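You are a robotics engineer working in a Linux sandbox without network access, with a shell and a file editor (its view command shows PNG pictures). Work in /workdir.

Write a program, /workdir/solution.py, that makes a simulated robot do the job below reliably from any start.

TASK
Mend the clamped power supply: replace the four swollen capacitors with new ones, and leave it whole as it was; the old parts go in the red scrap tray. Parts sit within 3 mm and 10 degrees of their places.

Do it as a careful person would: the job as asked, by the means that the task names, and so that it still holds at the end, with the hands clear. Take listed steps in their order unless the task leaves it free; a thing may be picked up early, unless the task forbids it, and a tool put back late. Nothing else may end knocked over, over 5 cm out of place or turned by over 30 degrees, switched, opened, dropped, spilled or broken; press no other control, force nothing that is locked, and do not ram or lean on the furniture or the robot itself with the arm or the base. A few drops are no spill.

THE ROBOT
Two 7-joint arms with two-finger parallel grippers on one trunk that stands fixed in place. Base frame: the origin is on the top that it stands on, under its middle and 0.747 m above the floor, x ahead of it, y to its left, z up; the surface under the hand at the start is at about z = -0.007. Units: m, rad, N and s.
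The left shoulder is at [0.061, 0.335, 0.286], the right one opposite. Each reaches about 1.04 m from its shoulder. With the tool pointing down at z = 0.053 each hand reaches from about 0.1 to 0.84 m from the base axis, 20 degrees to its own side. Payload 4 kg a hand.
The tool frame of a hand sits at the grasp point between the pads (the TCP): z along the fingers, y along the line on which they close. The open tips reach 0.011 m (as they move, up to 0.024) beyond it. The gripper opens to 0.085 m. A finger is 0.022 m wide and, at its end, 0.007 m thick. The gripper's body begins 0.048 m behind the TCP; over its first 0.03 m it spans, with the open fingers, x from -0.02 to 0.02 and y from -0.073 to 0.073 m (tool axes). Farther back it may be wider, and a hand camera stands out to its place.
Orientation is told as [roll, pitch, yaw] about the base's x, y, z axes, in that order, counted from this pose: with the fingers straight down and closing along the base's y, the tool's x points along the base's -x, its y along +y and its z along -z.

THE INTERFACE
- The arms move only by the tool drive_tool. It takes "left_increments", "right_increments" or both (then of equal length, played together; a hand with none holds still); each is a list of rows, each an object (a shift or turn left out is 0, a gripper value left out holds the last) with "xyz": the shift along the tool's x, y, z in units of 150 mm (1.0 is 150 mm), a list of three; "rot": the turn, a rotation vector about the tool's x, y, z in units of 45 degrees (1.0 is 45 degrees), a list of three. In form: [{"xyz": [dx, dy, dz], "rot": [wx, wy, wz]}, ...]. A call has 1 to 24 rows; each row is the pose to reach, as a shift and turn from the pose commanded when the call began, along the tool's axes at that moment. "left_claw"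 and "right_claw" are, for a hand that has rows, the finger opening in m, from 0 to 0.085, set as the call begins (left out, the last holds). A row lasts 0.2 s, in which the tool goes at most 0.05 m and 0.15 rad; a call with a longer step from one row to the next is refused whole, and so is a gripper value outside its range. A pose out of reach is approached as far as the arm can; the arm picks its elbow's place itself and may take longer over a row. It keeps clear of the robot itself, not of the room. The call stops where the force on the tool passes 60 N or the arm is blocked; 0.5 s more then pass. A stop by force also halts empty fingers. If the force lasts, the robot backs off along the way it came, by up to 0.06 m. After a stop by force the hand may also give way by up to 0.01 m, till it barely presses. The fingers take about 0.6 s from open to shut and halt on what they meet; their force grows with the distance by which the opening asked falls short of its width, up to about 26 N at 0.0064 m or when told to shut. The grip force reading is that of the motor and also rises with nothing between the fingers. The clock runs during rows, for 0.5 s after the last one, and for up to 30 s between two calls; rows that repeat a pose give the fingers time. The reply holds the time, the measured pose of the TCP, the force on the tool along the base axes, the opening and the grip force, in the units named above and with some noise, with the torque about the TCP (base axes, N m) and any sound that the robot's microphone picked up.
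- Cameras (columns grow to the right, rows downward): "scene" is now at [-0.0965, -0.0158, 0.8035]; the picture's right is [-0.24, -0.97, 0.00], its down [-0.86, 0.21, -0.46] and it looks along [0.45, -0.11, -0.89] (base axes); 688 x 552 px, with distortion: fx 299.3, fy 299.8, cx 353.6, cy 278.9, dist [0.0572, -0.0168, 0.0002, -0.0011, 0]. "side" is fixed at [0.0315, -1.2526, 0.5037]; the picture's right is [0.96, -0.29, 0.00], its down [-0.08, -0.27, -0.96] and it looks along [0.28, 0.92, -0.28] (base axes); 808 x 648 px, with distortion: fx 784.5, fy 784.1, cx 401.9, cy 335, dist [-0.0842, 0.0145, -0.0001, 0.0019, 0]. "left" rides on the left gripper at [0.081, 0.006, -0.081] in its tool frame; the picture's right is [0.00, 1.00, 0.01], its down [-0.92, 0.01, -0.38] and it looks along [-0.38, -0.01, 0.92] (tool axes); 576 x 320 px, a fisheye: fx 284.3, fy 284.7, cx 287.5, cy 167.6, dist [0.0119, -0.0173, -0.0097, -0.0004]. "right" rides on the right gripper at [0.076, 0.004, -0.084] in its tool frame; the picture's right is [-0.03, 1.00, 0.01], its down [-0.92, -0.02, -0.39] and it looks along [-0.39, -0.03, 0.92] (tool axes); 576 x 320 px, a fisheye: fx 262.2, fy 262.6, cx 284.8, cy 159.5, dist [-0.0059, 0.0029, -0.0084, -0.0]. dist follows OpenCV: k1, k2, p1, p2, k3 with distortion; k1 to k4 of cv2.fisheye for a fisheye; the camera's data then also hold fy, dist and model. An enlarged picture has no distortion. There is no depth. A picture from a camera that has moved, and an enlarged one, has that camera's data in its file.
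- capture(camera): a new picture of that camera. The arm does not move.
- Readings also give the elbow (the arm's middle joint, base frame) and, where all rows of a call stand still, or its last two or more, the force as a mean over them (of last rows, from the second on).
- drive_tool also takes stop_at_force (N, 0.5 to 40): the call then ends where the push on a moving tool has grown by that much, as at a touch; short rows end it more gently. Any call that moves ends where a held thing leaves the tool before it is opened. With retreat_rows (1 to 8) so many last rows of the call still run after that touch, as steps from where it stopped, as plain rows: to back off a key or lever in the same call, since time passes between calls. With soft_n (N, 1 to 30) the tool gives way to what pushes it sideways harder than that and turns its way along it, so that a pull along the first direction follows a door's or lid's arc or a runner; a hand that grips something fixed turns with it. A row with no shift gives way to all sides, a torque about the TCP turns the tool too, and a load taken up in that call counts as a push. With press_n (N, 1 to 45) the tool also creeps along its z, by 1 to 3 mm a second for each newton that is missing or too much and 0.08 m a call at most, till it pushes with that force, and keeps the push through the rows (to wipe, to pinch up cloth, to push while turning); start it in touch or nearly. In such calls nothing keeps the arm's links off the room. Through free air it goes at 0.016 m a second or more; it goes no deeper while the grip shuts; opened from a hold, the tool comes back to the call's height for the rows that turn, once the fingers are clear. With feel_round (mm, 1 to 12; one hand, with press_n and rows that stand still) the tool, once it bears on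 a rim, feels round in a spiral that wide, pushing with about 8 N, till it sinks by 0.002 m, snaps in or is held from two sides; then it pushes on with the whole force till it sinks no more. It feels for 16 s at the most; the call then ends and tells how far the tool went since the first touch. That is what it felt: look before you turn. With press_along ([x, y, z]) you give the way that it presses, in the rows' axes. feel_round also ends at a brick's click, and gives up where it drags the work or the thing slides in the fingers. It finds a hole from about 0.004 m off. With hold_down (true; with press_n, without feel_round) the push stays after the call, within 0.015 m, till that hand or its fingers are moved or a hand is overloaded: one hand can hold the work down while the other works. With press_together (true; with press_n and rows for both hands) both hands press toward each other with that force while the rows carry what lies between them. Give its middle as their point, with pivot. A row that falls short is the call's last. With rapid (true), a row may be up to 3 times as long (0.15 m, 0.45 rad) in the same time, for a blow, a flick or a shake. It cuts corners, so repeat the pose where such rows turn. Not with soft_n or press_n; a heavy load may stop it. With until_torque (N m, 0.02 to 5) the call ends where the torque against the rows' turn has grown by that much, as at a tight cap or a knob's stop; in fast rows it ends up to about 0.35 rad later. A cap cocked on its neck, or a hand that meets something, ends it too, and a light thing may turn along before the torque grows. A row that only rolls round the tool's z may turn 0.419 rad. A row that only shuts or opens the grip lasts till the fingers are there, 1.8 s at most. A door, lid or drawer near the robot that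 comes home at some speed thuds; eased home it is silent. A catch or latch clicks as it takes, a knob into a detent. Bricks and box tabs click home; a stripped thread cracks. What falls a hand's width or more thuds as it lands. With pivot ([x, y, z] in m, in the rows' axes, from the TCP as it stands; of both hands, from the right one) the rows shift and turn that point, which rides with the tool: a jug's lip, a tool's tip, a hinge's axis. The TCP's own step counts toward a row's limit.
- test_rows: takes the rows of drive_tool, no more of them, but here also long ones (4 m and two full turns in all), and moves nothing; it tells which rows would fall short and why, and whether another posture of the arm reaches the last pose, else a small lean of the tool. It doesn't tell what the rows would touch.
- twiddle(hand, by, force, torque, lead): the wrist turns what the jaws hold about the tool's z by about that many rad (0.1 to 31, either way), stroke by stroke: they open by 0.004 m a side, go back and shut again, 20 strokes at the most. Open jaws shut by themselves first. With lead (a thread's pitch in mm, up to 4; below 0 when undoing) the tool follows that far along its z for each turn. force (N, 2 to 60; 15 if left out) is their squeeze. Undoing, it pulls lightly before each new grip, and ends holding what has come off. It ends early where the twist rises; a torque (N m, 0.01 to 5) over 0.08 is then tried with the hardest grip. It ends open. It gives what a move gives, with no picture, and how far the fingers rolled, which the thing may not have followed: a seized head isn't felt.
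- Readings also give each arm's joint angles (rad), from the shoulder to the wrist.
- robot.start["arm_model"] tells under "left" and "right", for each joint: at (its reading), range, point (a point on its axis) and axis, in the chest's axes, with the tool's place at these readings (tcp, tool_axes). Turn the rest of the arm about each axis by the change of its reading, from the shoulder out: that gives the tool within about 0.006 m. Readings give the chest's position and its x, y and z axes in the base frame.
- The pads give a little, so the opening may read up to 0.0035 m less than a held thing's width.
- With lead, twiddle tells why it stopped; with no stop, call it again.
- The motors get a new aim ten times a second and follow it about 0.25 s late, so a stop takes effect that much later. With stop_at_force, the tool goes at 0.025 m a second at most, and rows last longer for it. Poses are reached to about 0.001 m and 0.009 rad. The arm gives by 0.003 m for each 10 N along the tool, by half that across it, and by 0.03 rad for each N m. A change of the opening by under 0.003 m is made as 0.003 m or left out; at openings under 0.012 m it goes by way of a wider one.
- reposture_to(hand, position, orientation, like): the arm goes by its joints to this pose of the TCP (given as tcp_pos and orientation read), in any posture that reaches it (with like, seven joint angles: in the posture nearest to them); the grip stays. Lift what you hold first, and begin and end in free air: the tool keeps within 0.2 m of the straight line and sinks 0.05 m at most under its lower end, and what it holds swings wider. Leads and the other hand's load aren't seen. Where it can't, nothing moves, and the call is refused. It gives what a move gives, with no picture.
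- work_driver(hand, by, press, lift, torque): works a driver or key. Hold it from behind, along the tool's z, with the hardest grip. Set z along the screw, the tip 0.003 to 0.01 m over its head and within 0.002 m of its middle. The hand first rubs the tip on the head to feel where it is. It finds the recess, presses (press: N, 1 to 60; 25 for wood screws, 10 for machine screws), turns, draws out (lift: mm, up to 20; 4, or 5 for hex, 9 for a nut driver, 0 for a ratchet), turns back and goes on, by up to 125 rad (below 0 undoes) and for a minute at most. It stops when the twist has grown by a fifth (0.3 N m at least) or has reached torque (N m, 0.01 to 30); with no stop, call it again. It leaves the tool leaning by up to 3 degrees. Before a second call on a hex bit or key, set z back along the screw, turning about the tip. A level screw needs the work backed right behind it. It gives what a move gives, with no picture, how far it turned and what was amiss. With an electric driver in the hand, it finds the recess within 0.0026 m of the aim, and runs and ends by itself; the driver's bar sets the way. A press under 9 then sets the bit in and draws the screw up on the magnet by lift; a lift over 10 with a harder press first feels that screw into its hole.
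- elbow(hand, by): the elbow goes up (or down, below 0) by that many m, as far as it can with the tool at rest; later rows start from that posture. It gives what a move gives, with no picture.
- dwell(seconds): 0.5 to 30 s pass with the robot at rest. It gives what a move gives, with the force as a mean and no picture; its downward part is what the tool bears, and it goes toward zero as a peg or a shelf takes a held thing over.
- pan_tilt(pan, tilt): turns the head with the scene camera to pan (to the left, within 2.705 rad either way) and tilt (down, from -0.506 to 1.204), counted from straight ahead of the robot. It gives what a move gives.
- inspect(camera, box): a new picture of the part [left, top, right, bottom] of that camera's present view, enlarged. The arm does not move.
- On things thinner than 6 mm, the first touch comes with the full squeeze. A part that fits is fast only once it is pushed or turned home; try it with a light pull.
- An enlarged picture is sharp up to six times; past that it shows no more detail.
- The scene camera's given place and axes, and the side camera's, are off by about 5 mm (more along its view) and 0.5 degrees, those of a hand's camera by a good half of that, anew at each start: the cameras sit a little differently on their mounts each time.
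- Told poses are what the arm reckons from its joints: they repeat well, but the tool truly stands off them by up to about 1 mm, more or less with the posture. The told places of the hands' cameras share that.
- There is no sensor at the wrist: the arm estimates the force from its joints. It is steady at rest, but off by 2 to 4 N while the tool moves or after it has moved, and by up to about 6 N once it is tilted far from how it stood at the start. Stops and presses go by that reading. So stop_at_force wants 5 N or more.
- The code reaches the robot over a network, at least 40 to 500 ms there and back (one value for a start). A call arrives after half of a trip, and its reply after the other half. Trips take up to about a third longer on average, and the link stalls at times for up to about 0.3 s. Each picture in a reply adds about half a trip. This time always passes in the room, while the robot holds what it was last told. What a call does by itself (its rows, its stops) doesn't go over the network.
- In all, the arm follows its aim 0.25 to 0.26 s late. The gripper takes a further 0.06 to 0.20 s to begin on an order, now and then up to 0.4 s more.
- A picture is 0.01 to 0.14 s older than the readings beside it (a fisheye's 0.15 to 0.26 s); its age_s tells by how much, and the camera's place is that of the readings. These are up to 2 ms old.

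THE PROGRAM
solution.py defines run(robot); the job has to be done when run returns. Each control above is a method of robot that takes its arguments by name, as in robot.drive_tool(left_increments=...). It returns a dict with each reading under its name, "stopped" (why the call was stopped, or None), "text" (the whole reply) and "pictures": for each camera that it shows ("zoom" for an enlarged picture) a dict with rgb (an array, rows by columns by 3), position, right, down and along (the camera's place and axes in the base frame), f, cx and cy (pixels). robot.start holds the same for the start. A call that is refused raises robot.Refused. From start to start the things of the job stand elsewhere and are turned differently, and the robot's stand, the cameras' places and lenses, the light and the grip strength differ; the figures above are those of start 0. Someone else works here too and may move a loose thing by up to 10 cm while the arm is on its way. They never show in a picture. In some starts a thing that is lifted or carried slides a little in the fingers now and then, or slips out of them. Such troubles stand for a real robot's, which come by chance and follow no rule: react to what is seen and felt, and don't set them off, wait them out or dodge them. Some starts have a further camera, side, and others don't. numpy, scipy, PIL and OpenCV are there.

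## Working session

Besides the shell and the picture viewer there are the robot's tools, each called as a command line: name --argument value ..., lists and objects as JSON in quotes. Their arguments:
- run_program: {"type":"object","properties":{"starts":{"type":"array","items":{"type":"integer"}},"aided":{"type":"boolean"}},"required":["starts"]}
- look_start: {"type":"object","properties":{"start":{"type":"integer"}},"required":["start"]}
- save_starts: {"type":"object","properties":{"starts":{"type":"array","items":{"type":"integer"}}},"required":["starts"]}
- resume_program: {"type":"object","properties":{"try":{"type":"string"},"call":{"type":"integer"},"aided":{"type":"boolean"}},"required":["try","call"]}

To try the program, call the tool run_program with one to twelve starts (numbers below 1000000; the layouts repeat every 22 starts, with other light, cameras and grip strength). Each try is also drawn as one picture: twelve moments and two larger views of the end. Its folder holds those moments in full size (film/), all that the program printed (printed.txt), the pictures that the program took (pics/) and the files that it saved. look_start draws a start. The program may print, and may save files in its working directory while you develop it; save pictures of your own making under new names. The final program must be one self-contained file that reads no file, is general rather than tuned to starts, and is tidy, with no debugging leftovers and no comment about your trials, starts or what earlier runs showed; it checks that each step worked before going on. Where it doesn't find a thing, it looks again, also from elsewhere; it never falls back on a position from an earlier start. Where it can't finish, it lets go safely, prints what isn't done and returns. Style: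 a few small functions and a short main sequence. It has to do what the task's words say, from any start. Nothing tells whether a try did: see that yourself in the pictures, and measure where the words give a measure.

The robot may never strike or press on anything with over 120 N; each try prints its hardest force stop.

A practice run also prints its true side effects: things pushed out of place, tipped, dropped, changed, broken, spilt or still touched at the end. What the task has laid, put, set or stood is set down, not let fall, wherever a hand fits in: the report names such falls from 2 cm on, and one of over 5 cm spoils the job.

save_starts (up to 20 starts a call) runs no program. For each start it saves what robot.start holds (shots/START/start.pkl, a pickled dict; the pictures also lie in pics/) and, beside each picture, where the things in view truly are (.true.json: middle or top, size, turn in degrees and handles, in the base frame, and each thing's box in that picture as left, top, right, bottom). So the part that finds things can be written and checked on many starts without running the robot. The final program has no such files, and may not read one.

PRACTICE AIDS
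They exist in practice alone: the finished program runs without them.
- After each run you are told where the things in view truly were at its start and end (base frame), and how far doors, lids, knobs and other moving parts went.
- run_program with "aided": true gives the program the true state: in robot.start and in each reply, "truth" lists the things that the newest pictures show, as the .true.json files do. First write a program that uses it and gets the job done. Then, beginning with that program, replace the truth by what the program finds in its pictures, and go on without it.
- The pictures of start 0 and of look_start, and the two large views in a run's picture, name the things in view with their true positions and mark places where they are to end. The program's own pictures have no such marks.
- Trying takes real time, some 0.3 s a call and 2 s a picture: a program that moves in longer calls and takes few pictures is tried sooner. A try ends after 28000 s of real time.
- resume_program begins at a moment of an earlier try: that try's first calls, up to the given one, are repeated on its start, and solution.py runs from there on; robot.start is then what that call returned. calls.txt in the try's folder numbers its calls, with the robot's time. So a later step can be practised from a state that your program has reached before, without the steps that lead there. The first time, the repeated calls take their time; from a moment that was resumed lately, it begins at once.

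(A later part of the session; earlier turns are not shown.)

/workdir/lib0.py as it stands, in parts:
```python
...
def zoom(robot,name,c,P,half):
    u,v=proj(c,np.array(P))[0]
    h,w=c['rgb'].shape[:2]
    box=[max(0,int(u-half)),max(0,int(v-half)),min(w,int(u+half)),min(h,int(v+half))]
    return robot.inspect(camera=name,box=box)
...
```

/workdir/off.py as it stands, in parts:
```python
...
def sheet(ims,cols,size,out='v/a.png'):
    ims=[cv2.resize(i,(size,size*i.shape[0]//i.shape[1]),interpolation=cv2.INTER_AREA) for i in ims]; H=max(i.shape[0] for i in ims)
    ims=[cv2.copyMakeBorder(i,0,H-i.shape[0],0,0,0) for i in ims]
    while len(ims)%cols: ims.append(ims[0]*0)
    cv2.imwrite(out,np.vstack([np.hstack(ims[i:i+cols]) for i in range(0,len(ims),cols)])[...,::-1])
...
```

```bash
cd /workdir && python - <<'EOF'
import glob,itertools
for s in (310,311,320,322,323,318,329):
    d=glob.glob(f'runs/03[78]_start{s}')[0]
    C=[l.split() for l in open(d+'/calls.txt')]
    out=''
    for k,g in itertools.groupby(C,key=lambda c:c[3][0]):
        g=list(g); out+=f'\n  P#{g[0][0]} ' if k=='p' else {'d':'d','r':'r','i':'I'}[k]+(str(len(g)) if len(g)>1 else '')
    print(s,'\n'.join(out.split('\n')[2:]))
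EOF
ls runs/037_start310/pics | grep png | sed -n '4,12p' | tr '\n' ' '; grep inspect runs/037_start310/calls.txt | head -8 | cut -d' ' -f1 | tr '\n' ' '
```

```text
310   P#34 I4rd5rdId6rdIrd5rdId6rdIrd5rdId6rdIrd5rdId6rdIr
  P#112 I4r3dIdIdIr2dIdIdIrdIdIdIrdIdIdIr4dIdr
  P#156 I4r3dIdIdIr3dId5r3drdIdId6r4dIdIdIdId7rdIdIr
  P#220 I4rdId5rd5rdIdIdIr2dId5rdr3dIdId6r4dIdIdIdId7rdIdIr
  P#295 I4rdId5rdrdIdId6r4dIdIdIdId7rdIdIr
  P#346 I4rdId5rdrdIdId6r3dIdIdIdId6rdIdIdr
311   P#34 I4rd5rdId6rdIrd5rdId6rdIrd5rdId6rdIrd5rdId6rdIr
  P#112 I4rdIdIdIrdIdIdIrdIdIdIrdIdIdIr3dId5rd5rdIdIdIrdId5r3dr3dIdIdr3drd7r
  P#201 I4rdIdIdIrdId5rdr3dIdId6r4dIdIdIdId7rdIdIr3
  P#263 I4rdId5r3d5rdIdIdIrdId5r3dr3dIdId6r4dIdIdIdId7rdIdIr
  P#341 I4rdId5r2dr3dIdId6r2dIdIdIdId7rdIdIr
  P#393 I4r3dId5r3drdIdId6r4dIdIdIdId7rdIdIdr
320   P#42 I4rd5r3dId6rdIr3d5rdId6rdIr3d5rdId6rdIrd5rdId6rdIr
  P#126 I4rdIdIdIr3dIdIdIr2dIdIdIr3dIdIdIrdId6r
  P#174 I4r3dIdIdIr3dId5r3dr3dIdId6r4dIdIdIdId7rdIdIr
  P#240 I4rdId5r3d5rdIdIdIrdId5r3dr3dIdId6r5dIdIdIdId6rdIdIr
  P#318 I4rdId5r3dr3dIdId6r4dIdIdIdId7rdIdIr
  P#373 I4rdId5rd5rdIdIdIr2dId5r3drdIdId6r6dIdIdIdId6rdIdIdr
322   P#36 I4rd5rdId6rdIrd5rdId6rdIrd5rdId6rdIr
  P#96 I4rd5rdId6rdIr
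  P#120 I4rdIdIdIrdIdIdIrdIdIdIr4dIdIdIr3dId5r3drdIdId6r4dIdIdIdId7rdIdIr
  P#206 I4rdId5r3drdIdId6r4dIdIdIdId7rdIdIr
  P#259 I4rdId5r3drdIdId6r4dIdIdIdId7rdIdIr
  P#312 I4rdId5rdrdIdId6r4dIdIdIdId7rdIdIdr
323   P#38 I4rd5rdId6rdIrd5rdId6rdIrd5rdId6rdIrd5rdId6rdIr
  P#116 I4rdIdIdIr3dIdIdIrdIdIdIr3dIdIdIr3dId5r3dr3dIdId6r3dIdIdIdId6rdIdIr
  P#203 I4rdId5r3dr3dIdId6r2dIdIdIdId7rdIdIr
  P#256 I4rdId5r3drdIdId6r2dIdIdIdId7rdIdIr
  P#307 I4rdId6r
  P#322 I4rdIdIdIr3dId5rd5rdIdIdIrdId5rdr3dIdId6r2dIdIdIdId7rdIdIdr
318   P#38 I4rd5r3dId6rdIr3d5rdId6rdIrd5rdId6rdIrd5rdId6rdIr
  P#120 I4rdIdIdIr2dIdIdIrdIdIdIrdIdIdIrdIdIdIrdIdIdIrdIdIdIrdIdIdIrdId5r3drdIdId6r3dIdIdIdId6rdIdIr
  P#228 I4rdIdIdIrdIdIdIrdIdIdIrdIdIdIr2dId5r3d5rdIdIdIr2dId5rdrdIdId6r2dIdIdIdId7rdIdIr
  P#330 I4rdIdIdIrdIdIdIrdIdIdIrdIdIdIr2dId5r3drdIdId6r3dIdIdIdId7rdIdIr
  P#411 I4rdIdIdIrdIdIdIrdIdIdIrdIdIdIr2dId5r3d5rdIdIdIr2dId5rdrdIdId6r4dIdIdIdId7rdIdIdr
329   P#35 I4rd5rdId6rdIrd5rdId6rdIrd5rdId6rdIrd5rdId6rdIr
  P#113 I4rdIdIdIr2dIdIdIrdIdIdIr3dIdIdIr4dId5rdrdIdId6r4dIdIdIdId7rdIdIr
  P#198 I4rdId5r3drdIdId6r4dIdIdIdId7rdIdIr
  P#251 I4r3dId5r3drdIdId6r4dIdIdIdId7rdIdIr
  P#306 I4rdId5rd5r2dIdIdIrdId5r3drdIdId6r4dIdIdIdId6rdIdIdr
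000_side.png 006_zoom.png 010_zoom.png 016_zoom.png 019_zoom.png 022_zoom.png 024_zoom.png 028_zoom.png 030_zoom.png 4 7 11 14 16 18 21 23 
```

```bash
cd /workdir && python - <<'EOF'
from off import *
def pics(s):
    d=glob.glob(f'runs/03[78]_start{s}')[0]
    n=[int(l.split()[0]) for l in open(d+'/calls.txt') if 'inspect' in l]
    f=sorted(glob.glob(d+'/pics/*zoom.png'),key=lambda p:int(os.path.basename(p).split('_')[0])); assert len(f)==len(n),(len(f),len(n))
    return n,f
def at(s,call,k):
    n,f=pics(s); i=np.searchsorted(n,call)+k; im=cv2.imread(f[i])[...,::-1]; im=cv2.resize(im,(300,300*im.shape[0]//im.shape[1]),interpolation=cv2.INTER_AREA)
    return cv2.putText(im.copy(),f'{s} #{n[i]}',(4,20),0,.7,(255,255,0),2)
def diff(s,a,b):
    n,f=pics(s); best=None
    for k in range(4):
        A,B=(cv2.imread(f[np.searchsorted(n,c)+k])[...,::-1] for c in (a,b))
        bl=lambda I:cv2.blur(np.float32(I[...,2])-I[...,1],(9,9))
        D=np.abs(bl(A)-bl(B)); sc=(D>25).sum()
        if best is None or sc>best[0]: best=(sc,A,B)
    return [cv2.putText(cv2.resize(I,(300,240),interpolation=cv2.INTER_AREA),f'{s}',(4,20),0,.7,(255,255,0),2) for I in best[1:]]
ims=[at(310,156,-1)]+diff(310,112,156)+[at(311,201,-1)]+[at(320,174,-1)]+diff(320,126,174)+[at(322,96,-1)]+[at(323,322,-1)]+diff(323,307,322)+[at(329,113,-1)]
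sheet(ims,4,300)
EOF
```

```text
(no output)
```

View /workdir/v/a.png

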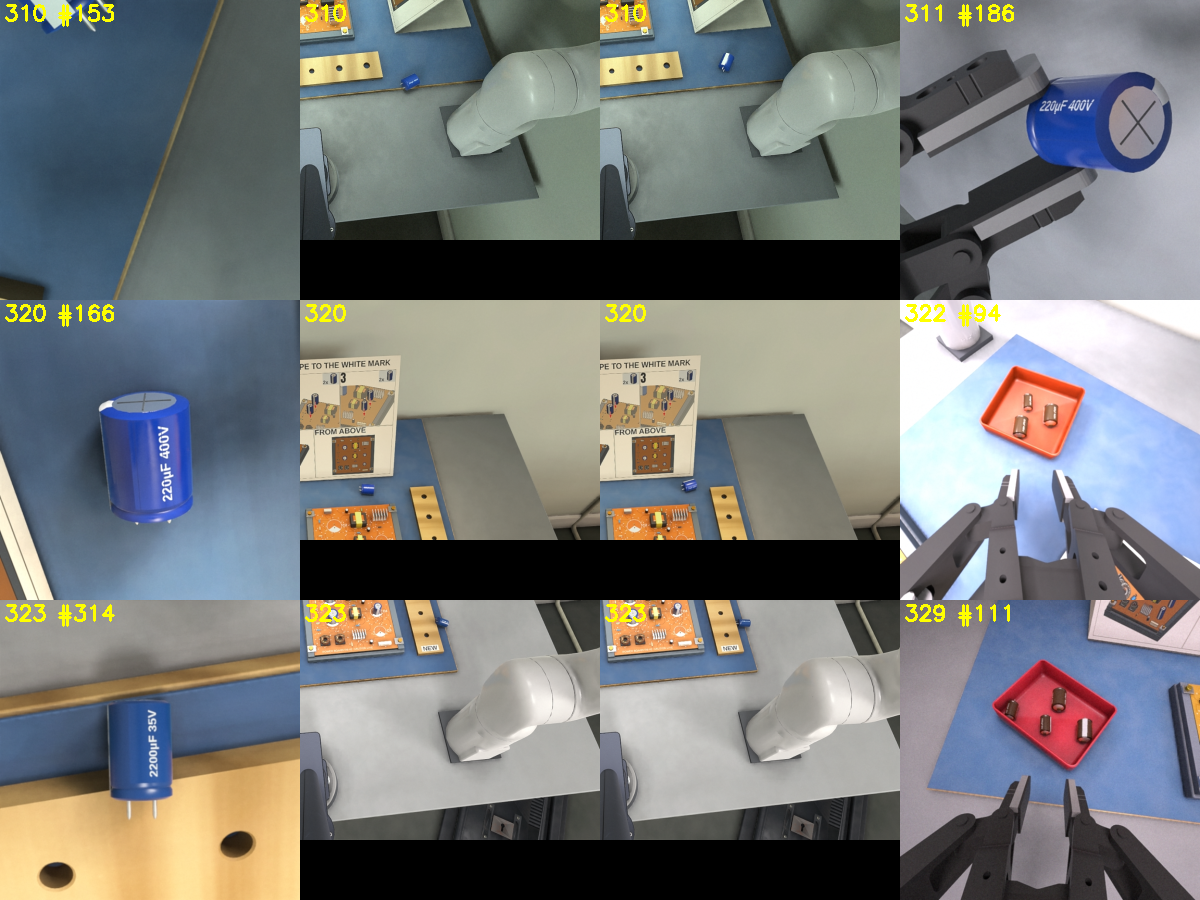

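```bash
cd /workdir && grep -c "held thing left" runs/0{29,35,36}*/log.txt | grep -v ':0'; grep -l "thud" runs/0{29,35,36}*/log.txt; python -c "import solution; print('imports ok')"; cmp solution.py runs/037_start308/solution.py && echo same
```

```text
runs/036_start200/log.txt:1
imports ok
same
```

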